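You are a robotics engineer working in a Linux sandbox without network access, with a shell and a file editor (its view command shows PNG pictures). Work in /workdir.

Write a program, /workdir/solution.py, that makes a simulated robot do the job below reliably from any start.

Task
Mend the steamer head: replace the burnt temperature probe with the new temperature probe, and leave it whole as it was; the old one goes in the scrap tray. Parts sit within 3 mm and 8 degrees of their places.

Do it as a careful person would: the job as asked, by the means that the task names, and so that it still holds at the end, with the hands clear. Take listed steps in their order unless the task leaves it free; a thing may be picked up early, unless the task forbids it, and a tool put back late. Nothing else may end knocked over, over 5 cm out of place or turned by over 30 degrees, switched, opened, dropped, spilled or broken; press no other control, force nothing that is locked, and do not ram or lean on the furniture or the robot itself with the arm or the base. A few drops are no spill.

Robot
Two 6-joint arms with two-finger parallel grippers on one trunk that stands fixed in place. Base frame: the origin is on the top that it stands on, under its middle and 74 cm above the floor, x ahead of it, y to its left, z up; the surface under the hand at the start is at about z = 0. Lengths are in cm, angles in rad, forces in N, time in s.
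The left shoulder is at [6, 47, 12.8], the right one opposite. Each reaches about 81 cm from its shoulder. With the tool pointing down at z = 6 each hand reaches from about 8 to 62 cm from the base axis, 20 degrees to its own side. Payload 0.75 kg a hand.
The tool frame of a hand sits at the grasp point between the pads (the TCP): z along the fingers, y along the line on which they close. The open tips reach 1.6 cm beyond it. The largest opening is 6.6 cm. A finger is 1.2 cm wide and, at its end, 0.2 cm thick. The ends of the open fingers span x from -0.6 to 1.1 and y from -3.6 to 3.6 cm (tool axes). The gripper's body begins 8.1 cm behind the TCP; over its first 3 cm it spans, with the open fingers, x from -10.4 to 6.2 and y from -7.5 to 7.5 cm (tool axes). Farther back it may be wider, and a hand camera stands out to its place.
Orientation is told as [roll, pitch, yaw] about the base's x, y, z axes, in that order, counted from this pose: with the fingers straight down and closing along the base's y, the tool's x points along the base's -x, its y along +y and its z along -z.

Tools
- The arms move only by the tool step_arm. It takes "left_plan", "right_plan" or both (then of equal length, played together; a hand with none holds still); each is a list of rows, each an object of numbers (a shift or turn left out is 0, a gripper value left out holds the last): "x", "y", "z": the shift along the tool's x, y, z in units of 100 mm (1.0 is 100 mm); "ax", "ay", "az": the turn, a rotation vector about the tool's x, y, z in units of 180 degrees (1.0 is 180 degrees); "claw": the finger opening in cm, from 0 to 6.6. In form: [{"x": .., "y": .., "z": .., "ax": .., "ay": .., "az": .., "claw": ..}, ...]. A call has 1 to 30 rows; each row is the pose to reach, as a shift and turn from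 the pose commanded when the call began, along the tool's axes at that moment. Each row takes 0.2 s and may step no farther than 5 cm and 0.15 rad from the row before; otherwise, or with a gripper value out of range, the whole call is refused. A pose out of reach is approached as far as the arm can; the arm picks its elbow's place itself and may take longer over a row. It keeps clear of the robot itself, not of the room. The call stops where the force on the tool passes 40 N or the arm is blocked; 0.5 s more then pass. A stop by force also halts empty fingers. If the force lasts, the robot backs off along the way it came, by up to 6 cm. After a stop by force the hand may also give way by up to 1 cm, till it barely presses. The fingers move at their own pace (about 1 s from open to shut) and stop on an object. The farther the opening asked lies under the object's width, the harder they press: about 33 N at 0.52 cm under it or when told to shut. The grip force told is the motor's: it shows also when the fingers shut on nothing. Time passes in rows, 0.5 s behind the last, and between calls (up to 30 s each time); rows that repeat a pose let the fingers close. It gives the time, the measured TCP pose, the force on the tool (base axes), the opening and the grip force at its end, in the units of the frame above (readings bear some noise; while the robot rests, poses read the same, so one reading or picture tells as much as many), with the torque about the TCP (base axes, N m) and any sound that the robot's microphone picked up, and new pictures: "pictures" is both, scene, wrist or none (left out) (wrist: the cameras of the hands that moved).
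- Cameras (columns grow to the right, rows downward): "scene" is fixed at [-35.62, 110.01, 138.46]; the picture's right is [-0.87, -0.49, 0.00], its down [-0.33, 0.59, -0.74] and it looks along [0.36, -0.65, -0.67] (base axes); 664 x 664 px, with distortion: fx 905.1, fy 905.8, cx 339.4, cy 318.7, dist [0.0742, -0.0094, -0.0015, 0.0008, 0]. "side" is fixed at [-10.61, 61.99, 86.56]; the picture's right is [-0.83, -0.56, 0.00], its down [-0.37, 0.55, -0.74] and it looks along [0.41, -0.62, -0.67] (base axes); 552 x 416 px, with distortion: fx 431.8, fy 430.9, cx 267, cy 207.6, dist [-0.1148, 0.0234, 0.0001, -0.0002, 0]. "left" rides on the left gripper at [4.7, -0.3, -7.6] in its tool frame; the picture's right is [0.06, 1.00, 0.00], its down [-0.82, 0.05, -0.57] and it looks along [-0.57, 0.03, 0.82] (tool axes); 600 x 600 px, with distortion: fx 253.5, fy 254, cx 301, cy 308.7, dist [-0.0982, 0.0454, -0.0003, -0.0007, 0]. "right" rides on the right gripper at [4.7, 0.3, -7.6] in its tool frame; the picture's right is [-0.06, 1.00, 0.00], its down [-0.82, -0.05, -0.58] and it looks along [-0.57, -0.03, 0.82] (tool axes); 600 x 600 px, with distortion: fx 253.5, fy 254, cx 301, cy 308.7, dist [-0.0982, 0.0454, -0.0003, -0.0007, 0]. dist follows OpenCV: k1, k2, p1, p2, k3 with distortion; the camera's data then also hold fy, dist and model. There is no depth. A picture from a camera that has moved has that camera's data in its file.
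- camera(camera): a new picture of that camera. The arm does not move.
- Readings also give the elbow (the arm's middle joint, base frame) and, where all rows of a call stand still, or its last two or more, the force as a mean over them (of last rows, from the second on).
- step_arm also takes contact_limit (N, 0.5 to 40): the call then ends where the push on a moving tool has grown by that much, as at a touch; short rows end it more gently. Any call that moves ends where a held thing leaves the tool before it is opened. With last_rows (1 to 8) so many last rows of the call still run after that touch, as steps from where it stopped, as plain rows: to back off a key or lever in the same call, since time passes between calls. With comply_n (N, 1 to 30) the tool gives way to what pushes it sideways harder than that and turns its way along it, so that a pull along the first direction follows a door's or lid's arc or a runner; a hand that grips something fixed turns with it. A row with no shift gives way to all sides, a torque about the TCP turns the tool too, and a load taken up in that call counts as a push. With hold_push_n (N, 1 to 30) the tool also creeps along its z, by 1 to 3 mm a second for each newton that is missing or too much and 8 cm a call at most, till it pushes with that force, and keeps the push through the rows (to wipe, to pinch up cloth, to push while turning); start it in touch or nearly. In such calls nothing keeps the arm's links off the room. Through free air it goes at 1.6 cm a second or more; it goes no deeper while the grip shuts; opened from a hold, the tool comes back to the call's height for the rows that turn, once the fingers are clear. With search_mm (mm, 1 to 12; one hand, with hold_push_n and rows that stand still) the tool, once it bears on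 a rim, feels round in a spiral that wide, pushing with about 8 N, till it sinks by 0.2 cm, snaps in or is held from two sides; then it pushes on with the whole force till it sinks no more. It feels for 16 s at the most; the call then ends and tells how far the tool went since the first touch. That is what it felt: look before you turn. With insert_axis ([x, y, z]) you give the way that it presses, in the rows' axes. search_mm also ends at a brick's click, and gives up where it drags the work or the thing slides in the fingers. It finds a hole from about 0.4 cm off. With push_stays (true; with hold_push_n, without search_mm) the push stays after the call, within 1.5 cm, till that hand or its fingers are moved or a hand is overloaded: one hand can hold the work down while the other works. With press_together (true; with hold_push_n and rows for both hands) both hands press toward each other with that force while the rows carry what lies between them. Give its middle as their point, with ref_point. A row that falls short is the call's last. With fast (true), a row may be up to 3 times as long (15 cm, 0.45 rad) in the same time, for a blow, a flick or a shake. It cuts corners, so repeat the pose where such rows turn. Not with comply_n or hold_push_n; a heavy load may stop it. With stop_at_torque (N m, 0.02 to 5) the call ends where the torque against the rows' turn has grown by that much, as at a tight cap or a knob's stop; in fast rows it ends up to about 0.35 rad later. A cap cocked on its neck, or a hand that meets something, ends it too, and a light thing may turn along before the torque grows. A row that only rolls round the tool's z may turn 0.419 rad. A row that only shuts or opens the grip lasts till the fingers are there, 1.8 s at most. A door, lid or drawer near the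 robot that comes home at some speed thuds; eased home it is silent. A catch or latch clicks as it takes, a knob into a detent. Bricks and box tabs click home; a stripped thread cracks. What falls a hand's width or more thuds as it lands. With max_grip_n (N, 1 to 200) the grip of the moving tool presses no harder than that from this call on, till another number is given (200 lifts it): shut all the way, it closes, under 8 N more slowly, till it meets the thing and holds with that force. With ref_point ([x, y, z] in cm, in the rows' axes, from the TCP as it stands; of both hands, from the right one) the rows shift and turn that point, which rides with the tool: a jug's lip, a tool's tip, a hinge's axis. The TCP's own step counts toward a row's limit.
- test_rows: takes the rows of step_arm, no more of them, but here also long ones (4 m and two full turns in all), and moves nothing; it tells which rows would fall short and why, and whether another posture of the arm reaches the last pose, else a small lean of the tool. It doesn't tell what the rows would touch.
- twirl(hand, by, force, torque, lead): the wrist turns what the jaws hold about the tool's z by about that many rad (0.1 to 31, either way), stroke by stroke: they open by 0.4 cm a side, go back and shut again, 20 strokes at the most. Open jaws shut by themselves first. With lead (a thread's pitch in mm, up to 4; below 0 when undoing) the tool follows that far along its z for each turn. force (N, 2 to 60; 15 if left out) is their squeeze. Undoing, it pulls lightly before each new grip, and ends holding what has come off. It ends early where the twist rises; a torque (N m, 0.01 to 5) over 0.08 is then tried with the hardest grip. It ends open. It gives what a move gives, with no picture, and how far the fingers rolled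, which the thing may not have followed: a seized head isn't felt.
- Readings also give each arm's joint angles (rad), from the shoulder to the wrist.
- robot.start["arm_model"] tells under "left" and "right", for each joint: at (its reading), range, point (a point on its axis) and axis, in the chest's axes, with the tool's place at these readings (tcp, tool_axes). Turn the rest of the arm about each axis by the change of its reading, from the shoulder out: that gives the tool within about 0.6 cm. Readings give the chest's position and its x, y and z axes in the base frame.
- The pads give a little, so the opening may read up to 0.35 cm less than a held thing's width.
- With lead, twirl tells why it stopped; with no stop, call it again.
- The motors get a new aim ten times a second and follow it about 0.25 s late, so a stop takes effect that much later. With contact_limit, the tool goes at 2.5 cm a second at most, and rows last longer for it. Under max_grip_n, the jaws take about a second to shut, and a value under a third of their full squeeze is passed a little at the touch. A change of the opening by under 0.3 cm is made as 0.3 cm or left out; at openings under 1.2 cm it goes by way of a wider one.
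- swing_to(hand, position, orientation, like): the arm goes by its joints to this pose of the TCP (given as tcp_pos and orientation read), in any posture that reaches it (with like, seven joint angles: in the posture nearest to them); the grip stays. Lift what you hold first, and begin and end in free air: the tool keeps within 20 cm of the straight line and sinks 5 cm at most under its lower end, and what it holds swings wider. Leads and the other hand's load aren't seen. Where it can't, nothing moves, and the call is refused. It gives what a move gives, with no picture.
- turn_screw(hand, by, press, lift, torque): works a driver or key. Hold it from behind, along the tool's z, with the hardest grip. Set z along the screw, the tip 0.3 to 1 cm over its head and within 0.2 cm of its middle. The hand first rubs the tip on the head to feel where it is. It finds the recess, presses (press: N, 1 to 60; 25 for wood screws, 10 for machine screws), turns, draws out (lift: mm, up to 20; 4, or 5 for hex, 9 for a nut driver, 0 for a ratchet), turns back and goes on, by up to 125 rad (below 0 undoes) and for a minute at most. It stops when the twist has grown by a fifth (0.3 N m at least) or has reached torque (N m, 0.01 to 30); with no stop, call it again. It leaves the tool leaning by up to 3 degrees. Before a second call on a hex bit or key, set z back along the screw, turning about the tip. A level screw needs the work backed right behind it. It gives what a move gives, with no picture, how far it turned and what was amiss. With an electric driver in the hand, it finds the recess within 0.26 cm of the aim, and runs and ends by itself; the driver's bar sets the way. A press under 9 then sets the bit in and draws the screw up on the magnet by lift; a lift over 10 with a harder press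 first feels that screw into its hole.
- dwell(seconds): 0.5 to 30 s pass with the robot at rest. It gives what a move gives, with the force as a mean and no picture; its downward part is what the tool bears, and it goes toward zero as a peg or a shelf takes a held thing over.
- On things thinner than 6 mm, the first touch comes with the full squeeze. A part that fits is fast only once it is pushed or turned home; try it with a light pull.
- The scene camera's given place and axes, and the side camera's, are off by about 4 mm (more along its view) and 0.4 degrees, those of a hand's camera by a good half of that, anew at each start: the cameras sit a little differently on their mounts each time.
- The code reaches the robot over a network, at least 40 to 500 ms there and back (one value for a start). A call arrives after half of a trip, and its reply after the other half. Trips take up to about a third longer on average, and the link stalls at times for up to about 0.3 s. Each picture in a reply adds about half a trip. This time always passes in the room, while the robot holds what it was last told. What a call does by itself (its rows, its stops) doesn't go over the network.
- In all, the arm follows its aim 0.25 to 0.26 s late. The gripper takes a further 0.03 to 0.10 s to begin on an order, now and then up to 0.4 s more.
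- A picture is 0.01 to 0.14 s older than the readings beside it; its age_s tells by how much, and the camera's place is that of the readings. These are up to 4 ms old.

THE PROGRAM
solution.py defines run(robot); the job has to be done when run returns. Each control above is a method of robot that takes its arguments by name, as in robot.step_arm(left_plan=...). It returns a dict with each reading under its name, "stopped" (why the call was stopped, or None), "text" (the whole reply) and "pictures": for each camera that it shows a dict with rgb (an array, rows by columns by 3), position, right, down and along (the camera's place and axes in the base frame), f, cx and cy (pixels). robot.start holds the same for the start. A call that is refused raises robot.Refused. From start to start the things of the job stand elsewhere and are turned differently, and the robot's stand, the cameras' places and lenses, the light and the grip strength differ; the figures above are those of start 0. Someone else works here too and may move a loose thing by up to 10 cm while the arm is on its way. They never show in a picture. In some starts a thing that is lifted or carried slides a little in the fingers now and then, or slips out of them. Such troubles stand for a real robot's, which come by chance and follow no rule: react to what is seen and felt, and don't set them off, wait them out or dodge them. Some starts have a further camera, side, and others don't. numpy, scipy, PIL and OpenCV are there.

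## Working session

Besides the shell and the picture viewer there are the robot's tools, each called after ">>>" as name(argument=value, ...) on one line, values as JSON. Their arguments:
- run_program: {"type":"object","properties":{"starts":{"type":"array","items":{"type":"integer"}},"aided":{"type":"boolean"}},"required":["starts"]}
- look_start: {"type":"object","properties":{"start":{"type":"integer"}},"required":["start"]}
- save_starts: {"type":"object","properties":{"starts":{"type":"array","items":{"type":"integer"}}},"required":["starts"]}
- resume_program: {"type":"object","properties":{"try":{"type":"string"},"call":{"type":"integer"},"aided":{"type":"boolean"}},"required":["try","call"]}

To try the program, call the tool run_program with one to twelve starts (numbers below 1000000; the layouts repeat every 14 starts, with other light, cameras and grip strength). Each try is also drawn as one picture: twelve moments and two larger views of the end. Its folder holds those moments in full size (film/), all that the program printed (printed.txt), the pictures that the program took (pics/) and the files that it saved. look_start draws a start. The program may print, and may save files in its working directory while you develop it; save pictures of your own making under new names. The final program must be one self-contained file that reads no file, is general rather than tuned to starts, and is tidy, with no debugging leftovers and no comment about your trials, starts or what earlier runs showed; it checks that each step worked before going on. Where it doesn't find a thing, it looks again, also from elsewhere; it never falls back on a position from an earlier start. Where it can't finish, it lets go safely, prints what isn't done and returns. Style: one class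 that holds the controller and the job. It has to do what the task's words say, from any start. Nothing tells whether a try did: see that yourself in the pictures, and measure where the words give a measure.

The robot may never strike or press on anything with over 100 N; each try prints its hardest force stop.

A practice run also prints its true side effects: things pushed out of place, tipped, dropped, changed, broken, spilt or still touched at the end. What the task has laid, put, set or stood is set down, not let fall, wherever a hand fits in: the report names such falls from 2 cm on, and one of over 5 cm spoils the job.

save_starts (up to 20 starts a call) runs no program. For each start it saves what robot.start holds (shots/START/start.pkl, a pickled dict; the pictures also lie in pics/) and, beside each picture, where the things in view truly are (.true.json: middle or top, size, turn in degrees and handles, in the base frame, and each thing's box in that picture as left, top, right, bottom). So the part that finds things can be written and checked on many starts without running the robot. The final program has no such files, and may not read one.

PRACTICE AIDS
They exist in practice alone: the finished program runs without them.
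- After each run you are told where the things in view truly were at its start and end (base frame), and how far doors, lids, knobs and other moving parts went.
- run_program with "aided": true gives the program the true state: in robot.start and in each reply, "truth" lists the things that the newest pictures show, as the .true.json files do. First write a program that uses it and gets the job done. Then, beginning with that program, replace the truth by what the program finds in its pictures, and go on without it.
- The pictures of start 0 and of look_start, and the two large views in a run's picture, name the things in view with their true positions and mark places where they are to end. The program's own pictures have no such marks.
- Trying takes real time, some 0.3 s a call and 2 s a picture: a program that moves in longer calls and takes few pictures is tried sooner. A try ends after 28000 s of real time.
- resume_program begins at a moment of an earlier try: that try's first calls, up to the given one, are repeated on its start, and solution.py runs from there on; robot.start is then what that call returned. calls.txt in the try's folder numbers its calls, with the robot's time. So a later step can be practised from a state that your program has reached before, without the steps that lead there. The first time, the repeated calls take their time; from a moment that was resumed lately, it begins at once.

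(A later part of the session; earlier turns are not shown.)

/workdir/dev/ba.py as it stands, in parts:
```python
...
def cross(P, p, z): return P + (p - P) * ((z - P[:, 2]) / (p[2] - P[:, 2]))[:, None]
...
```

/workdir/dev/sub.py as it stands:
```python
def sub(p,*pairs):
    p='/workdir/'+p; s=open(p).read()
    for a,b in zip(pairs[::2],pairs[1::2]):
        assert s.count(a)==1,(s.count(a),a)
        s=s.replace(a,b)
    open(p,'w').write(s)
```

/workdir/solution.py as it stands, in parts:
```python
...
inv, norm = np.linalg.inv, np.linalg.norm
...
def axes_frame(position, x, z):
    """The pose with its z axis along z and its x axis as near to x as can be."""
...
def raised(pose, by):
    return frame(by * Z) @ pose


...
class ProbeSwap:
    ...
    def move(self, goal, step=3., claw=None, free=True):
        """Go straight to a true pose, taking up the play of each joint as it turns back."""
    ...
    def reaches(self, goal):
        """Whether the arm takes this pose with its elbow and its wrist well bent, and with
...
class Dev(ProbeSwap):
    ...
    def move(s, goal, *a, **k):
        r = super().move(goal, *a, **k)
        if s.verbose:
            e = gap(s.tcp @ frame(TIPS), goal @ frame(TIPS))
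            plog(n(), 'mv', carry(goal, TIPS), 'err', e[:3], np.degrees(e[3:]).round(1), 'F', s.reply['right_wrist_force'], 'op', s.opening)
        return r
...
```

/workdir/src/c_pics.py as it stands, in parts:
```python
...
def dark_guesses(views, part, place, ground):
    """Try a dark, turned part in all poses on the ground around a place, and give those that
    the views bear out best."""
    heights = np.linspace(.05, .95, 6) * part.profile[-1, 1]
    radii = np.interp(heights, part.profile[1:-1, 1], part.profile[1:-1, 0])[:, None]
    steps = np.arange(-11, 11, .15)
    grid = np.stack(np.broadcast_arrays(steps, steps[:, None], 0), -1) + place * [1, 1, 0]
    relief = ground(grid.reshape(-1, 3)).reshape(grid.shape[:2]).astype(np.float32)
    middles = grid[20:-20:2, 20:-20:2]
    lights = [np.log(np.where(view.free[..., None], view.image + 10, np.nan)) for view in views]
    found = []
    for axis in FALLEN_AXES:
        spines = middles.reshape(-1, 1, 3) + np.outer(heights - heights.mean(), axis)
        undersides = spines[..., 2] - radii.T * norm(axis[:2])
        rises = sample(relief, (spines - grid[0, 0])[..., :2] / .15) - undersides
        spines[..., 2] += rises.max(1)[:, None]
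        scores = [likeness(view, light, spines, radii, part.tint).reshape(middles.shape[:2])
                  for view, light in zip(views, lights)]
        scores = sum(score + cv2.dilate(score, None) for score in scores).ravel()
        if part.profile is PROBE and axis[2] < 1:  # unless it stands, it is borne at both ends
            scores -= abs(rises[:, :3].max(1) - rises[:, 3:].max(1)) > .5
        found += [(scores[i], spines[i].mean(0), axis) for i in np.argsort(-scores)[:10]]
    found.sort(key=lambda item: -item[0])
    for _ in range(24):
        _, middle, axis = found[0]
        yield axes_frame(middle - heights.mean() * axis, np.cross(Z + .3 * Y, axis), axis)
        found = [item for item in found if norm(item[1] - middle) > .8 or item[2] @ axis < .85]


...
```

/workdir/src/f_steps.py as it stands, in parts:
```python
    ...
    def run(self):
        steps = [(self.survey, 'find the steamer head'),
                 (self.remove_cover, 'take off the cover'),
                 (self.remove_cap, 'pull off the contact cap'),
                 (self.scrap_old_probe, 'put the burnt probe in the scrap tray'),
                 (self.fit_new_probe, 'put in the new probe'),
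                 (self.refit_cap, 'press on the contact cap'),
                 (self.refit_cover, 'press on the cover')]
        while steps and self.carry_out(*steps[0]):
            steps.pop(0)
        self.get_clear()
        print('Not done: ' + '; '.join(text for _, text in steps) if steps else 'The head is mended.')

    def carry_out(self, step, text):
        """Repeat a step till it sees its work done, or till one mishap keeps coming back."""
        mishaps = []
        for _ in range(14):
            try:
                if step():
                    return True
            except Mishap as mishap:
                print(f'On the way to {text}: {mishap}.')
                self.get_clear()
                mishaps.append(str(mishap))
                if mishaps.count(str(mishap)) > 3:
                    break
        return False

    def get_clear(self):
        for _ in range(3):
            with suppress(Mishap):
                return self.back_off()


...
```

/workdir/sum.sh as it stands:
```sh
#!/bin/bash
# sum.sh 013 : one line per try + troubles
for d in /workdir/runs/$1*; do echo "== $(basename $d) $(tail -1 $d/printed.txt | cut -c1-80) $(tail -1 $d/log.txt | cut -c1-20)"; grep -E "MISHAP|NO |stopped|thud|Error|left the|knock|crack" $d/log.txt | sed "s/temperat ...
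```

>>> run_program(starts=[100,101,102,103,104,105,106,107,108,109,110,111], aided=true)

```text
start 100: the program ran to its end; ended at 400 s after 214 calls; force stops 0; side effects: none; picture: runs/023_start100/film.png
truly, at the start (base frame, cm): new temperature probe middle [21.2, -1.0, 2.4], turned -82.0 degrees; head cover middle [31.6, -20.7, 6.7], turned -90.0 degrees; head scrap top [24.7, -41.6, 0.4], turned -83.0 degrees; machine base middle [35.1, 45.0, 2.3], turned -90.0 degrees; scrap tray middle [24.7, -41.6, 1.1], turned -83.0 degrees; wiring chart middle [63.5, 45.0, 13.3], turned -90.0 degrees; red lead middle [36.9, 24.6, 0.3]; red plug middle [28.0, 26.6, 0.7], turned 90.0 degrees; steamer head leaflet middle [54.1, -29.1, 13.3], turned -102.0 degrees; red plug middle [28.0, 22.4, 0.7], turned 90.0 degrees; green plug middle [28.0, 18.1, 0.7], turned 90.0 degrees; green lead middle [36.9, 16.0, 0.3]; green plug middle [28.0, 13.9, 0.7], turned 90.0 degrees
truly, at the end (base frame, cm): new temperature probe middle [31.6, -20.9, 3.8], turned -90.0 degrees; head cover middle [31.6, -20.7, 6.7], turned -90.0 degrees; burnt temperature probe middle [25.0, -41.4, 2.8], turned -93.0 degrees; head scrap top [25.0, -41.5, 0.4], turned -83.0 degrees; steamer head leaflet middle [54.1, -29.1, 13.3], turned -102.0 degrees; machine base middle [35.1, 45.0, 2.3], turned -90.0 degrees; scrap tray middle [25.0, -41.5, 1.1], turned -83.0 degrees; probe holder middle [38.2, 2.8, 1.2], turned -55.0 degrees; wiring chart middle [63.5, 45.0, 13.3], turned -90.0 degrees; red lead middle [36.9, 24.6, 0.3]; red plug middle [28.0, 26.6, 0.7], turned 90.0 degrees; red plug middle [28.0, 22.4, 0.7], turned 90.0 degrees; green plug middle [28.0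, 13.9, 0.7], turned 90.0 degrees; green lead middle [36.9, 16.0, 0.3]; green plug middle [28.0, 18.1, 0.7], turned 90.0 degrees
The head is mended.

start 101: the program ran to its end; ended at 457 s after 237 calls; force stops 0; side effects: none; picture: runs/023_start101/film.png
truly, at the start (base frame, cm): new temperature probe middle [25.8, 10.1, 2.4], turned -74.0 degrees; head cover middle [31.6, -20.7, 6.7], turned -90.0 degrees; head scrap top [23.5, -42.1, 0.4], turned -102.0 degrees; machine base middle [35.1, 45.0, 2.3], turned -90.0 degrees; scrap tray middle [23.5, -42.1, 1.1], turned -102.0 degrees; wiring chart middle [63.5, 45.0, 13.3], turned -90.0 degrees; red lead middle [36.9, 24.6, 0.3]; red plug middle [28.0, 26.6, 0.7], turned 90.0 degrees; steamer head leaflet middle [58.1, -32.3, 13.3], turned -88.0 degrees; red plug middle [28.0, 22.4, 0.7], turned 90.0 degrees; green plug middle [28.0, 18.1, 0.7], turned 90.0 degrees; green lead middle [36.9, 16.0, 0.3]; green plug middle [28.0, 13.9, 0.7], turned 90.0 degrees
truly, at the end (base frame, cm): new temperature probe middle [31.6, -20.9, 3.8], turned -80.0 degrees; head cover middle [31.6, -20.7, 6.7], turned -90.0 degrees; burnt temperature probe middle [23.8, -42.1, 2.8], turned -90.0 degrees; head scrap top [23.7, -42.1, 0.4], turned -102.0 degrees; machine base middle [35.1, 45.0, 2.3], turned -90.0 degrees; probe holder middle [36.0, -0.5, 1.2], turned -124.0 degrees; scrap tray middle [23.7, -42.1, 1.1], turned -102.0 degrees; wiring chart middle [63.5, 45.0, 13.3], turned -90.0 degrees; steamer head leaflet middle [58.1, -32.3, 13.3], turned -88.0 degrees; red lead middle [36.9, 24.6, 0.3]; red plug middle [28.0, 26.6, 0.7], turned 90.0 degrees; red plug middle [28.0,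 22.4, 0.7], turned 90.0 degrees; green plug middle [28.0, 13.9, 0.7], turned 90.0 degrees; green plug middle [28.0, 18.1, 0.7], turned 90.0 degrees; green lead middle [36.9, 16.0, 0.3]
On the way to press on the cover: the head cover is not where it was.
The head is mended.

start 102: the program ran to its end; ended at 415 s after 237 calls; force stops 0; side effects: none; picture: runs/023_start102/film.png
truly, at the start (base frame, cm): new temperature probe middle [41.2, 6.6, 2.4], turned -79.0 degrees; head cover middle [31.6, -20.7, 6.7], turned -90.0 degrees; head scrap top [26.5, -44.4, 0.4], turned -53.0 degrees; machine base middle [35.1, 45.0, 2.3], turned -90.0 degrees; wiring chart middle [63.5, 45.0, 13.3], turned -90.0 degrees; red lead middle [36.9, 24.6, 0.3]; red plug middle [28.0, 26.6, 0.7], turned 90.0 degrees; scrap tray middle [26.5, -44.4, 1.1], turned -53.0 degrees; red plug middle [28.0, 22.4, 0.7], turned 90.0 degrees; green plug middle [28.0, 18.1, 0.7], turned 90.0 degrees; green lead middle [36.9, 16.0, 0.3]; steamer head leaflet middle [56.7, -18.1, 13.3], turned -91.0 degrees; green plug middle [28.0, 13.9, 0.7], turned 90.0 degrees
truly, at the end (base frame, cm): new temperature probe middle [31.6, -21.0, 3.8], turned -59.0 degrees; head cover middle [31.6, -20.7, 6.7], turned -90.0 degrees; burnt temperature probe middle [26.9, -44.1, 2.8], turned -93.0 degrees; head scrap top [26.6, -44.4, 0.4], turned -53.0 degrees; machine base middle [35.1, 45.0, 2.3], turned -90.0 degrees; steamer head leaflet middle [56.7, -18.1, 13.3], turned -91.0 degrees; wiring chart middle [63.5, 45.0, 13.3], turned -90.0 degrees; probe holder middle [31.1, 0.3, 1.2], turned -108.0 degrees; scrap tray middle [26.6, -44.4, 1.1], turned -53.0 degrees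; red lead middle [36.9, 24.6, 0.3]; red plug middle [28.0, 26.6, 0.7], turned 90.0 degrees; red plug middle [28.0, 22.4, 0.7], turned 90.0 degrees; green plug middle [28.0, 18.1, 0.7], turned 90.0 degrees; green lead middle [36.9, 16.0, 0.3]; green plug middle [28.0, 13.9, 0.7], turned 90.0 degrees
The head is mended.

start 103: the program ran to its end; ended at 467 s after 227 calls; force stops 0; side effects: none; picture: runs/023_start103/film.png
truly, at the start (base frame, cm): new temperature probe middle [18.4, 5.9, 2.4], turned 158.0 degrees; head cover middle [31.6, -20.7, 6.7], turned -90.0 degrees; head scrap top [25.8, -42.5, 0.4], turned -66.0 degrees; machine base middle [35.1, 45.0, 2.3], turned -90.0 degrees; wiring chart middle [63.5, 45.0, 13.3], turned -90.0 degrees; red lead middle [36.9, 24.6, 0.3]; red plug middle [28.0, 26.6, 0.7], turned 90.0 degrees; scrap tray middle [25.8, -42.5, 1.1], turned -66.0 degrees; red plug middle [28.0, 22.4, 0.7], turned 90.0 degrees; green plug middle [28.0, 18.1, 0.7], turned 90.0 degrees; green lead middle [36.9, 16.0, 0.3]; green plug middle [28.0, 13.9, 0.7], turned 90.0 degrees; steamer head leaflet middle [56.7, -18.4, 13.3], turned -96.0 degrees
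truly, at the end (base frame, cm): head cover middle [31.6, -20.7, 6.7], turned -90.0 degrees; burnt temperature probe middle [26.1, -42.0, 2.8], turned -88.0 degrees; head scrap top [26.0, -42.4, 0.4], turned -66.0 degrees; machine base middle [35.1, 45.0, 2.3], turned -90.0 degrees; probe holder middle [32.1, -0.6, 1.2], turned -80.0 degrees; steamer head leaflet middle [56.7, -18.4, 13.3], turned -96.0 degrees; wiring chart middle [63.5, 45.0, 13.3], turned -90.0 degrees; scrap tray middle [26.0, -42.4, 1.1], turned -66.0 degrees; red lead middle [36.9, 24.6, 0.3]; red plug middle [28.0, 26.6, 0.7], turned 90.0 degrees; red plug middle [28.0, 22.4, 0.7], turned 90.0 degrees; green plug middle [28.0, 18.1, 0.7], turned 90.0 degrees; green lead middle [36.9, 16.0, 0.3]; green plug middle [28.0, 13.9, 0.7], turned 90.0 degrees
The head is mended.

start 104: the program ran to its end; ended at 412 s after 234 calls; force stops 0; side effects: none; picture: runs/023_start104/film.png
truly, at the start (base frame, cm): new temperature probe middle [42.5, -4.6, 2.4], turned 109.0 degrees; head cover middle [31.6, -20.7, 6.7], turned -90.0 degrees; head scrap top [25.5, -41.5, 0.4], turned -113.0 degrees; machine base middle [35.1, 45.0, 2.3], turned -90.0 degrees; wiring chart middle [63.5, 45.0, 13.3], turned -90.0 degrees; red lead middle [36.9, 24.6, 0.3]; red plug middle [28.0, 26.6, 0.7], turned 90.0 degrees; scrap tray middle [25.5, -41.5, 1.1], turned -113.0 degrees; red plug middle [28.0, 22.4, 0.7], turned 90.0 degrees; green plug middle [28.0, 18.1, 0.7], turned 90.0 degrees; green lead middle [36.9, 16.0, 0.3]; steamer head leaflet middle [56.3, -25.3, 13.3], turned -91.0 degrees; green plug middle [28.0, 13.9, 0.7], turned 90.0 degrees
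truly, at the end (base frame, cm): new temperature probe middle [31.7, -21.0, 3.8], turned 114.0 degrees; head cover middle [31.6, -20.7, 6.7], turned -90.0 degrees; burnt temperature probe middle [25.9, -41.2, 2.8], turned -93.0 degrees; head scrap top [25.7, -41.5, 0.4], turned -113.0 degrees; machine base middle [35.1, 45.0, 2.3], turned -90.0 degrees; steamer head leaflet middle [56.3, -25.3, 13.3], turned -91.0 degrees; wiring chart middle [63.5, 45.0, 13.3], turned -90.0 degrees; scrap tray middle [25.7, -41.5, 1.1], turned -113.0 degrees; probe holder middle [29.7, 3.6, 1.2], turned -55.0 degrees; red lead middle [36.9, 24.6, 0.3]; red plug middle [28.0, 26.6, 0.7], turned 90.0 degrees; red plug middle [28.0, 22.4, 0.7], turned 90.0 degrees; green plug middle [28.0, 18.1, 0.7], turned 90.0 degrees; green lead middle [36.9, 16.0, 0.3]; green plug middle [28.0, 13.9, 0.7], turned 90.0 degrees
The head is mended.

start 105: the program ran to its end; ended at 434 s after 215 calls; force stops 0; side effects: none; picture: runs/023_start105/film.png
truly, at the start (base frame, cm): new temperature probe middle [32.3, 5.7, 2.4], turned -87.0 degrees; head cover middle [31.6, -20.7, 6.7], turned -90.0 degrees; head scrap top [26.6, -45.1, 0.4], turned -85.0 degrees; machine base middle [35.1, 45.0, 2.3], turned -90.0 degrees; wiring chart middle [63.5, 45.0, 13.3], turned -90.0 degrees; red lead middle [36.9, 24.5, 0.3]; red plug middle [28.0, 26.6, 0.7], turned 90.0 degrees; scrap tray middle [26.6, -45.1, 1.1], turned -85.0 degrees; red plug middle [28.0, 22.4, 0.7], turned 90.0 degrees; green plug middle [28.0, 18.1, 0.7], turned 90.0 degrees; green lead middle [36.9, 16.0, 0.3]; green plug middle [28.0, 13.9, 0.7], turned 90.0 degrees
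truly, at the end (base frame, cm): new temperature probe middle [31.6, -21.0, 3.8], turned -86.0 degrees; head cover middle [31.6, -20.7, 6.7], turned -90.0 degrees; burnt temperature probe middle [26.9, -45.1, 2.8], turned -89.0 degrees; head scrap top [26.7, -45.1, 0.4], turned -85.0 degrees; machine base middle [35.1, 45.0, 2.3], turned -90.0 degrees; probe holder middle [22.4, -3.2, 1.2], turned -71.0 degrees; wiring chart middle [63.5, 45.0, 13.3], turned -90.0 degrees; scrap tray middle [26.7, -45.1, 1.1], turned -85.0 degrees; steamer head leaflet middle [58.6, -9.2, 13.3], turned -79.0 degrees; red lead middle [36.9, 24.5, 0.3]; red plug middle [28.0, 26.6, 0.7], turned 90.0 degrees; red plug middle [28.0, 22.4, 0.7], turned 90.0 degrees; green plug middle [28.0, 18.1, 0.7], turned 90.0 degrees; green lead middle [36.9, 16.0, 0.3]; green plug middle [28.0, 13.9, 0.7], turned 90.0 degrees
The head is mended.

start 106: the program ran to its end; ended at 396 s after 214 calls; force stops 0; side effects: none; picture: runs/023_start106/film.png
truly, at the start (base frame, cm): new temperature probe middle [26.1, 7.0, 2.4], turned 12.0 degrees; head cover middle [31.6, -20.7, 6.7], turned -90.0 degrees; head scrap top [24.8, -42.8, 0.4], turned -104.0 degrees; machine base middle [35.1, 45.0, 2.3], turned -90.0 degrees; scrap tray middle [24.8, -42.8, 1.1], turned -104.0 degrees; wiring chart middle [63.5, 45.0, 13.3], turned -90.0 degrees; steamer head leaflet middle [55.1, -26.0, 13.3], turned -87.0 degrees; red lead middle [36.9, 24.5, 0.3]; red plug middle [28.0, 26.6, 0.7], turned 90.0 degrees; red plug middle [28.0, 22.4, 0.7], turned 90.0 degrees; green plug middle [28.0, 18.1, 0.7], turned 90.0 degrees; green lead middle [36.9, 16.0, 0.3]
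truly, at the end (base frame, cm): head cover middle [31.6, -20.7, 6.7], turned -90.0 degrees; burnt temperature probe middle [25.1, -42.5, 2.8], turned -90.0 degrees; head scrap top [24.9, -42.8, 0.4], turned -104.0 degrees; steamer head leaflet middle [55.1, -26.0, 13.3], turned -87.0 degrees; probe holder middle [27.1, -0.8, 1.2], turned -103.0 degrees; scrap tray middle [24.9, -42.8, 1.1], turned -104.0 degrees; machine base middle [35.1, 45.0, 2.3], turned -90.0 degrees; wiring chart middle [63.5, 45.0, 13.3], turned -90.0 degrees; red lead middle [36.9, 24.5, 0.3]; red plug middle [28.0, 26.6, 0.7], turned 90.0 degrees; green plug middle [28.0, 13.9, 0.7], turned 90.0 degrees; red plug middle [28.0, 22.4, 0.7], turned 90.0 degrees; green lead middle [36.9, 16.0, 0.3]; green plug middle [28.0, 18.1, 0.7], turned 90.0 degrees
The head is mended.

start 107: the program ran to its end; ended at 426 s after 214 calls; force stops 0; side effects: none; picture: runs/023_start107/film.png
truly, at the start (base frame, cm): new temperature probe middle [35.3, -2.1, 2.4], turned 122.0 degrees; head cover middle [31.6, -20.7, 6.7], turned -90.0 degrees; head scrap top [23.7, -44.5, 0.4], turned -113.0 degrees; machine base middle [35.1, 45.0, 2.3], turned -90.0 degrees; wiring chart middle [63.5, 45.0, 13.3], turned -90.0 degrees; red lead middle [36.9, 24.6, 0.3]; red plug middle [28.0, 26.6, 0.7], turned 90.0 degrees; red plug middle [28.0, 22.4, 0.7], turned 90.0 degrees; green plug middle [28.0, 18.1, 0.7], turned 90.0 degrees; green lead middle [36.9, 16.0, 0.3]; scrap tray middle [23.7, -44.5, 1.1], turned -113.0 degrees; steamer head leaflet middle [56.4, -22.7, 13.3], turned -104.0 degrees; green plug middle [28.0, 13.9, 0.7], turned 90.0 degrees
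truly, at the end (base frame, cm): head cover middle [31.6, -20.7, 6.7], turned -90.0 degrees; burnt temperature probe middle [24.0, -44.2, 2.8], turned -97.0 degrees; head scrap top [23.9, -44.5, 0.4], turned -113.0 degrees; machine base middle [35.1, 45.0, 2.3], turned -90.0 degrees; steamer head leaflet middle [56.4, -22.7, 13.3], turned -104.0 degrees; wiring chart middle [63.5, 45.0, 13.3], turned -90.0 degrees; probe holder middle [26.5, 1.3, 1.2], turned -67.0 degrees; scrap tray middle [23.9, -44.5, 1.1], turned -113.0 degrees; red lead middle [36.9, 24.6, 0.3]; red plug middle [28.0, 26.6, 0.7], turned 90.0 degrees; red plug middle [28.0, 22.4, 0.7], turned 90.0 degrees; green plug middle [28.0, 18.1, 0.7], turned 90.0 degrees; green lead middle [36.9, 16.0, 0.3]; green plug middle [28.0, 13.9, 0.7], turned 90.0 degrees
The head is mended.

start 108: the program ran to its end; ended at 370 s after 217 calls; force stops 0; side effects: none; picture: runs/023_start108/film.png
truly, at the start (base frame, cm): new temperature probe middle [37.4, 0.1, 2.4], turned 154.0 degrees; head cover middle [31.6, -20.7, 6.7], turned -90.0 degrees; head scrap top [23.3, -44.0, 0.4], turned -100.0 degrees; machine base middle [35.1, 45.0, 2.3], turned -90.0 degrees; wiring chart middle [63.5, 45.0, 13.3], turned -90.0 degrees; scrap tray middle [23.3, -44.0, 1.1], turned -100.0 degrees; red lead middle [36.9, 24.6, 0.3]; red plug middle [28.0, 26.6, 0.7], turned 90.0 degrees; steamer head leaflet middle [56.7, -14.5, 13.3], turned -82.0 degrees; red plug middle [28.0, 22.4, 0.7], turned 90.0 degrees; green plug middle [28.0, 18.1, 0.7], turned 90.0 degrees; green lead middle [36.9, 16.0, 0.3]; green plug middle [28.0, 13.9, 0.7], turned 90.0 degrees
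truly, at the end (base frame, cm): new temperature probe middle [31.6, -20.9, 3.8], turned 156.0 degrees; head cover middle [31.6, -20.7, 6.7], turned -90.0 degrees; burnt temperature probe middle [23.6, -43.8, 2.8], turned -87.0 degrees; head scrap top [23.4, -44.0, 0.4], turned -100.0 degrees; machine base middle [35.1, 45.0, 2.3], turned -90.0 degrees; steamer head leaflet middle [56.7, -14.5, 13.3], turned -82.0 degrees; scrap tray middle [23.4, -44.0, 1.1], turned -100.0 degrees; probe holder middle [22.8, 3.3, 1.2], turned -66.0 degrees; wiring chart middle [63.5, 45.0, 13.3], turned -90.0 degrees; red lead middle [36.9, 24.6, 0.3]; red plug middle [28.0, 26.6, 0.7], turned 90.0 degrees; green plug middle [28.0, 13.9, 0.7], turned 90.0 degrees; red plug middle [28.0, 22.4, 0.7], turned 90.0 degrees; green lead middle [36.9, 16.0, 0.3]; green plug middle [28.0, 18.1, 0.7], turned 90.0 degrees
The head is mended.

start 109: the program ran to its end; ended at 413 s after 213 calls; force stops 0; side effects: none; picture: runs/023_start109/film.png
truly, at the start (base frame, cm): new temperature probe middle [27.1, -2.0, 2.4], turned -112.0 degrees; head cover middle [31.6, -20.7, 6.7], turned -90.0 degrees; head scrap top [25.2, -42.8, 0.4], turned -78.0 degrees; machine base middle [35.1, 45.0, 2.3], turned -90.0 degrees; wiring chart middle [63.5, 45.0, 13.3], turned -90.0 degrees; red lead middle [36.9, 24.5, 0.3]; red plug middle [28.0, 26.6, 0.7], turned 90.0 degrees; red plug middle [28.0, 22.4, 0.7], turned 90.0 degrees; scrap tray middle [25.2, -42.8, 1.1], turned -78.0 degrees; green plug middle [28.0, 18.1, 0.7], turned 90.0 degrees; green lead middle [36.9, 16.0, 0.3]; green plug middle [28.0, 13.9, 0.7], turned 90.0 degrees
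truly, at the end (base frame, cm): new temperature probe middle [31.6, -21.1, 3.8], turned -114.0 degrees; head cover middle [31.6, -20.7, 6.7], turned -90.0 degrees; burnt temperature probe middle [25.7, -42.7, 2.8], turned -98.0 degrees; head scrap top [25.4, -42.8, 0.4], turned -78.0 degrees; machine base middle [35.1, 45.0, 2.3], turned -90.0 degrees; wiring chart middle [63.5, 45.0, 13.3], turned -90.0 degrees; probe holder middle [35.0, 0.9, 1.2], turned -124.0 degrees; scrap tray middle [25.4, -42.8, 1.1], turned -78.0 degrees; steamer head leaflet middle [58.7, -12.2, 13.3], turned -101.0 degrees; red lead middle [36.9, 24.5, 0.3]; red plug middle [28.0, 26.6, 0.7], turned 90.0 degrees; red plug middle [28.0, 22.4, 0.7], turned 90.0 degrees; green plug middle [28.0, 18.1, 0.7], turned 90.0 degrees; green lead middle [36.9, 16.0, 0.3]; green plug middle [28.0, 13.9, 0.7], turned 90.0 degrees
The head is mended.

start 110: the program ran to its end; ended at 437 s after 233 calls; force stops 0; side effects: none; picture: runs/023_start110/film.png
truly, at the start (base frame, cm): new temperature probe middle [26.8, 8.5, 2.4], turned -172.0 degrees; head cover middle [31.6, -20.7, 6.7], turned -90.0 degrees; head scrap top [32.9, -46.4, 0.4], turned -50.0 degrees; machine base middle [35.1, 45.0, 2.3], turned -90.0 degrees; scrap tray middle [32.9, -46.4, 1.1], turned -50.0 degrees; wiring chart middle [63.5, 45.0, 13.3], turned -90.0 degrees; red lead middle [36.9, 24.6, 0.3]; red plug middle [28.0, 26.6, 0.7], turned 90.0 degrees; red plug middle [28.0, 22.4, 0.7], turned 90.0 degrees; green plug middle [28.0, 18.1, 0.7], turned 90.0 degrees; green lead middle [36.9, 16.0, 0.3]; steamer head leaflet middle [59.1, -9.3, 13.3], turned -85.0 degrees; green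 plug middle [28.0, 13.9, 0.7], turned 90.0 degrees
truly, at the end (base frame, cm): new temperature probe middle [31.6, -20.9, 3.8], turned -174.0 degrees; head cover middle [31.6, -20.7, 6.7], turned -90.0 degrees; burnt temperature probe middle [33.3, -46.3, 2.8], turned -90.0 degrees; head scrap top [33.2, -46.4, 0.4], turned -51.0 degrees; machine base middle [35.1, 45.0, 2.3], turned -90.0 degrees; probe holder middle [37.0, -1.9, 1.2], turned -77.0 degrees; wiring chart middle [63.5, 45.0, 13.3], turned -90.0 degrees; scrap tray middle [33.2, -46.4, 1.1], turned -51.0 degrees; steamer head leaflet middle [59.1, -9.3, 13.3], turned -85.0 degrees; red lead middle [36.9, 24.6, 0.3]; red plug middle [28.0, 26.6, 0.7], turned 90.0 degrees; red plug middle [28.0, 22.4, 0.7], turned 90.0 degrees; green plug middle [28.0, 18.1, 0.7], turned 90.0 degrees; green lead middle [36.9, 16.0, 0.3]; green plug middle [28.0, 13.9, 0.7], turned 90.0 degrees
The head is mended.

start 111: the program ran to its end; ended at 409 s after 231 calls; force stops 0; side effects: none; picture: runs/023_start111/film.png
truly, at the start (base frame, cm): new temperature probe middle [35.2, 2.3, 2.4], turned 27.0 degrees; head cover middle [31.6, -20.7, 6.7], turned -90.0 degrees; head scrap top [22.4, -42.5, 0.4], turned -70.0 degrees; machine base middle [35.1, 45.0, 2.3], turned -90.0 degrees; wiring chart middle [63.5, 45.0, 13.3], turned -90.0 degrees; scrap tray middle [22.4, -42.5, 1.1], turned -70.0 degrees; red lead middle [36.9, 24.6, 0.3]; red plug middle [28.0, 26.6, 0.7], turned 90.0 degrees; steamer head leaflet middle [56.4, -14.8, 13.3], turned -92.0 degrees; red plug middle [28.0, 22.4, 0.7], turned 90.0 degrees; green plug middle [28.0, 18.1, 0.7], turned 90.0 degrees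; green lead middle [36.9, 16.0, 0.3]; green plug middle [28.0, 13.9, 0.7], turned 90.0 degrees
truly, at the end (base frame, cm): head cover middle [31.6, -20.7, 6.7], turned -90.0 degrees; burnt temperature probe middle [22.7, -42.2, 2.8], turned -83.0 degrees; head scrap top [22.5, -42.5, 0.4], turned -70.0 degrees; steamer head leaflet middle [56.4, -14.8, 13.3], turned -92.0 degrees; machine base middle [35.1, 45.0, 2.3], turned -90.0 degrees; scrap tray middle [22.5, -42.5, 1.1], turned -70.0 degrees; probe holder middle [29.6, 3.5, 1.2], turned -103.0 degrees; wiring chart middle [63.5, 45.0, 13.3], turned -90.0 degrees; red lead middle [36.9, 24.6, 0.3]; red plug middle [28.0, 26.6, 0.7], turned 90.0 degrees; green plug middle [28.0, 13.9, 0.7], turned 90.0 degrees; red plug middle [28.0, 22.4, 0.7], turned 90.0 degrees; green lead middle [36.9, 16.0, 0.3]; green plug middle [28.0, 18.1, 0.7], turned 90.0 degrees
The head is mended.
```

```bash
cd /workdir && ./sum.sh 023 130 4; grep -h "pressed" runs/023*/log.txt | awk '{print $3}' | sort | uniq -c; grep -h "!!" runs/023*/log.txt | awk '{print $5,$6,$7}' | sort | uniq -c; grep -h "hold " runs/023*/log.txt | awk '{print $3}' | sort -n | tail -8 | tr '\n' ' '; echo; for p in "new probe" "burnt probe" "contact cap" "head cover" "scrap tray"; do echo -n "$p: "; grep -h "confirm $p ok" runs/023*/log.txt | sed 's/.*ok \[//; s/\].*//; s/,//' | awk '{printf "%.2f\n",($1+$NF)/2}' | sort -n | head -4 | tr '\n' ' '; echo; done
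```

```text
== 023_start100 The head is mended. 214 end t 400.3 head
== 023_start101 The head is mended. 237 end t 456.6 head
191 MISHAP the head cover is not where it was 
198 confirm head cover NO [0.07, 0.07] [ 15.11 -18.61   2.37] tilt 0 yaw -90 | true@198 [8.3, -20.8, 2.2] 0 -91.0
== 023_start102 The head is mended. 237 end t 414.8 head
== 023_start103 The head is mended. 227 end t 466.9 head
== 023_start104 The head is mended. 234 end t 411.8 head
== 023_start105 The head is mended. 215 end t 434.1 head
== 023_start106 The head is mended. 214 end t 395.6 head
== 023_start107 The head is mended. 214 end t 425.7 head
== 023_start108 The head is mended. 217 end t 369.5 head
== 023_start109 The head is mended. 213 end t 413.2 head
== 023_start110 The head is mended. 233 end t 436.6 head
== 023_start111 The head is mended. 231 end t 408.7 head
     24 True
     24 pop None at
     24 snap None at
0.29 0.33 0.34 0.37 0.39 0.40 0.42 0.49 
new probe: 0.60 0.61 0.63 0.64 
burnt probe: 0.55 0.55 0.55 0.56 
contact cap: 0.57 0.60 0.60 0.61 
head cover: 0.89 0.89 0.89 0.89 
scrap tray: 0.78 0.79 0.81 0.81 
```

View /workdir/runs/023_start106/film.png

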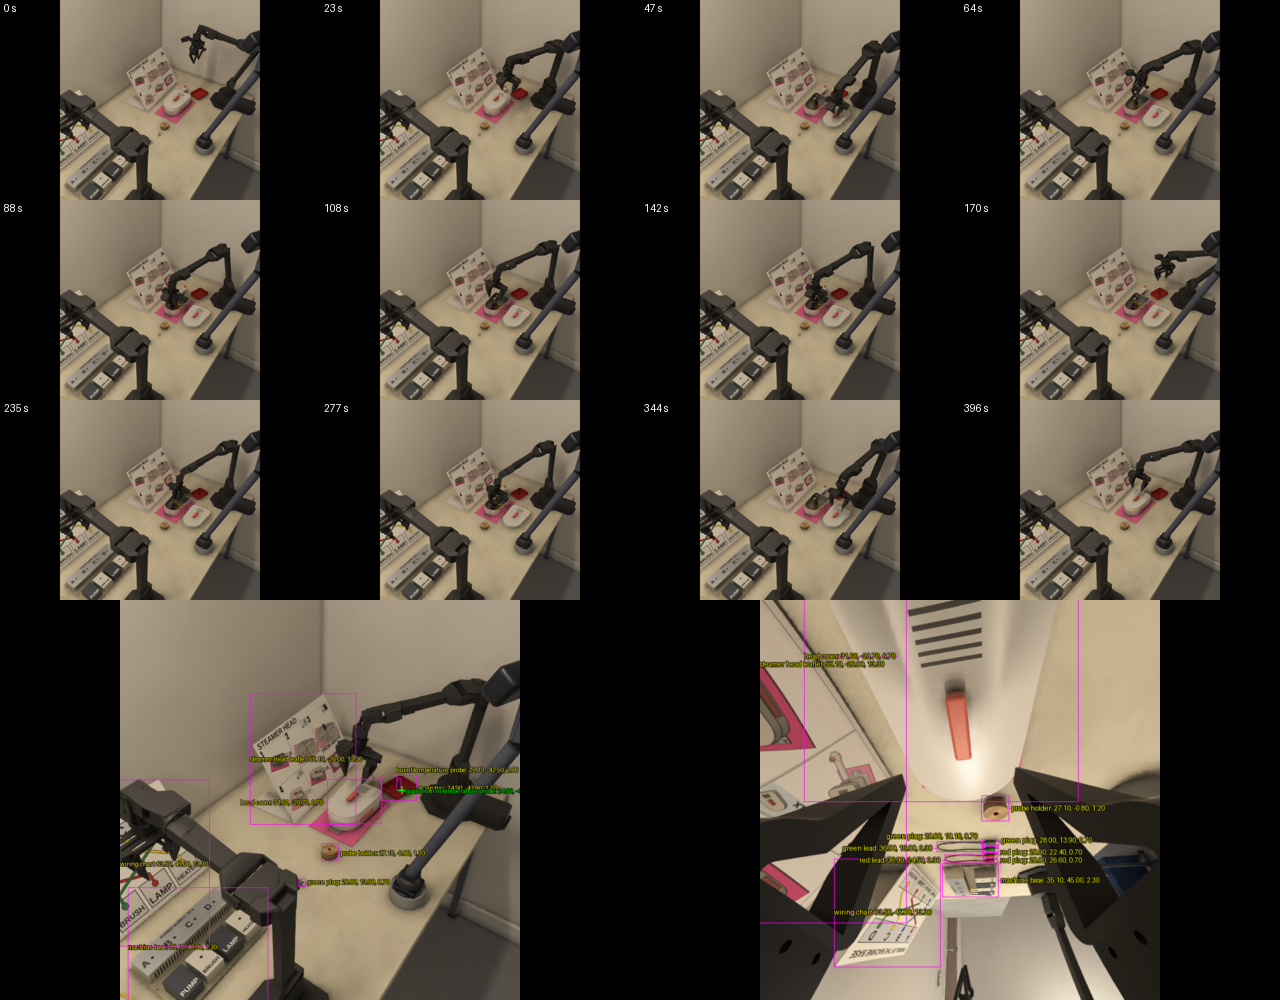

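```bash
cd /workdir/dev && python3 - <<'EOF'
from sub import sub
sub('src/c_pics.py',
"""    found.sort(key=lambda item: -item[0])
    for _ in range(24):
        _, middle, axis = found[0]
        yield axes_frame(middle - heights.mean() * axis, np.cross(Z + .3 * Y, axis), axis)
        found = [item for item in found if norm(item[1] - middle) > .8 or item[2] @ axis < .85]
""",
"""    given = []
    for _, middle, axis in sorted(found, key=lambda item: -item[0]):
        if len(given) < 24 and all(norm(middle - at) > .8 or axis @ way < .85 for at, way in given):
            given.append((middle, axis))
            yield axes_frame(middle - heights.mean() * axis, np.cross(Z + .3 * Y, axis), axis)
""")
sub('src/f_steps.py',
"""        self.get_clear()
        print('Not done""",
"""        self.get_clear()
        above = raised(self.tcp, 8)
        if self.reaches(above):
            with suppress(Mishap):
                self.move(above)
        print('Not done""",
"""            except Mishap as mishap:
                print""",
"""            except (Mishap, np.linalg.LinAlgError, cv2.error) as mishap:
                print""")
EOF
cd .. && ./mk.sh && cp solution.py /tmp/final_v1.py && grep -n -i "truth\|pickle\|open(\|debug\|start [0-9]\|trial" solution.py; wc -l solution.py; sed -n '/# ---- the steps/,$p' solution.py | tail -42; cd dev && timeout 300 python3 r13.py 38_21
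```

```text
1324 solution.py
        self.seat(cover.home, .5, True)

    def run(self):
        steps = [(self.survey, 'find the steamer head'),
                 (self.remove_cover, 'take off the cover'),
                 (self.remove_cap, 'pull off the contact cap'),
                 (self.scrap_old_probe, 'put the burnt probe in the scrap tray'),
                 (self.fit_new_probe, 'put in the new probe'),
                 (self.refit_cap, 'press on the contact cap'),
                 (self.refit_cover, 'press on the cover')]
        while steps and self.carry_out(*steps[0]):
            steps.pop(0)
        self.get_clear()
        above = raised(self.tcp, 8)
        if self.reaches(above):
            with suppress(Mishap):
                self.move(above)
        print('Not done: ' + '; '.join(text for _, text in steps) if steps else 'The head is mended.')

    def carry_out(self, step, text):
        """Repeat a step till it sees its work done, or till one mishap keeps coming back."""
        mishaps = []
        for _ in range(14):
            try:
                if step():
                    return True
            except (Mishap, np.linalg.LinAlgError, cv2.error) as mishap:
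                print(f'On the way to {text}: {mishap}.')
                self.get_clear()
                mishaps.append(str(mishap))
                if mishaps.count(str(mishap)) > 3:
                    break
        return False

    def get_clear(self):
        for _ in range(3):
            with suppress(Mishap):
                return self.back_off()


def run(robot):
    ProbeSwap(robot).run()
38_210   -1 | [3]             64 j 0.53 e  0.1 t 98 X [2, 6, 12, 14]  15 j 0.24 e  4.6 t 81 2 14s
38_214   -1 | [3]             68 j 0.57 e  0.1 t 96 X [4, 5, 17, 19]  14 j 0.23 e  6.3 t 57 2 14s
```

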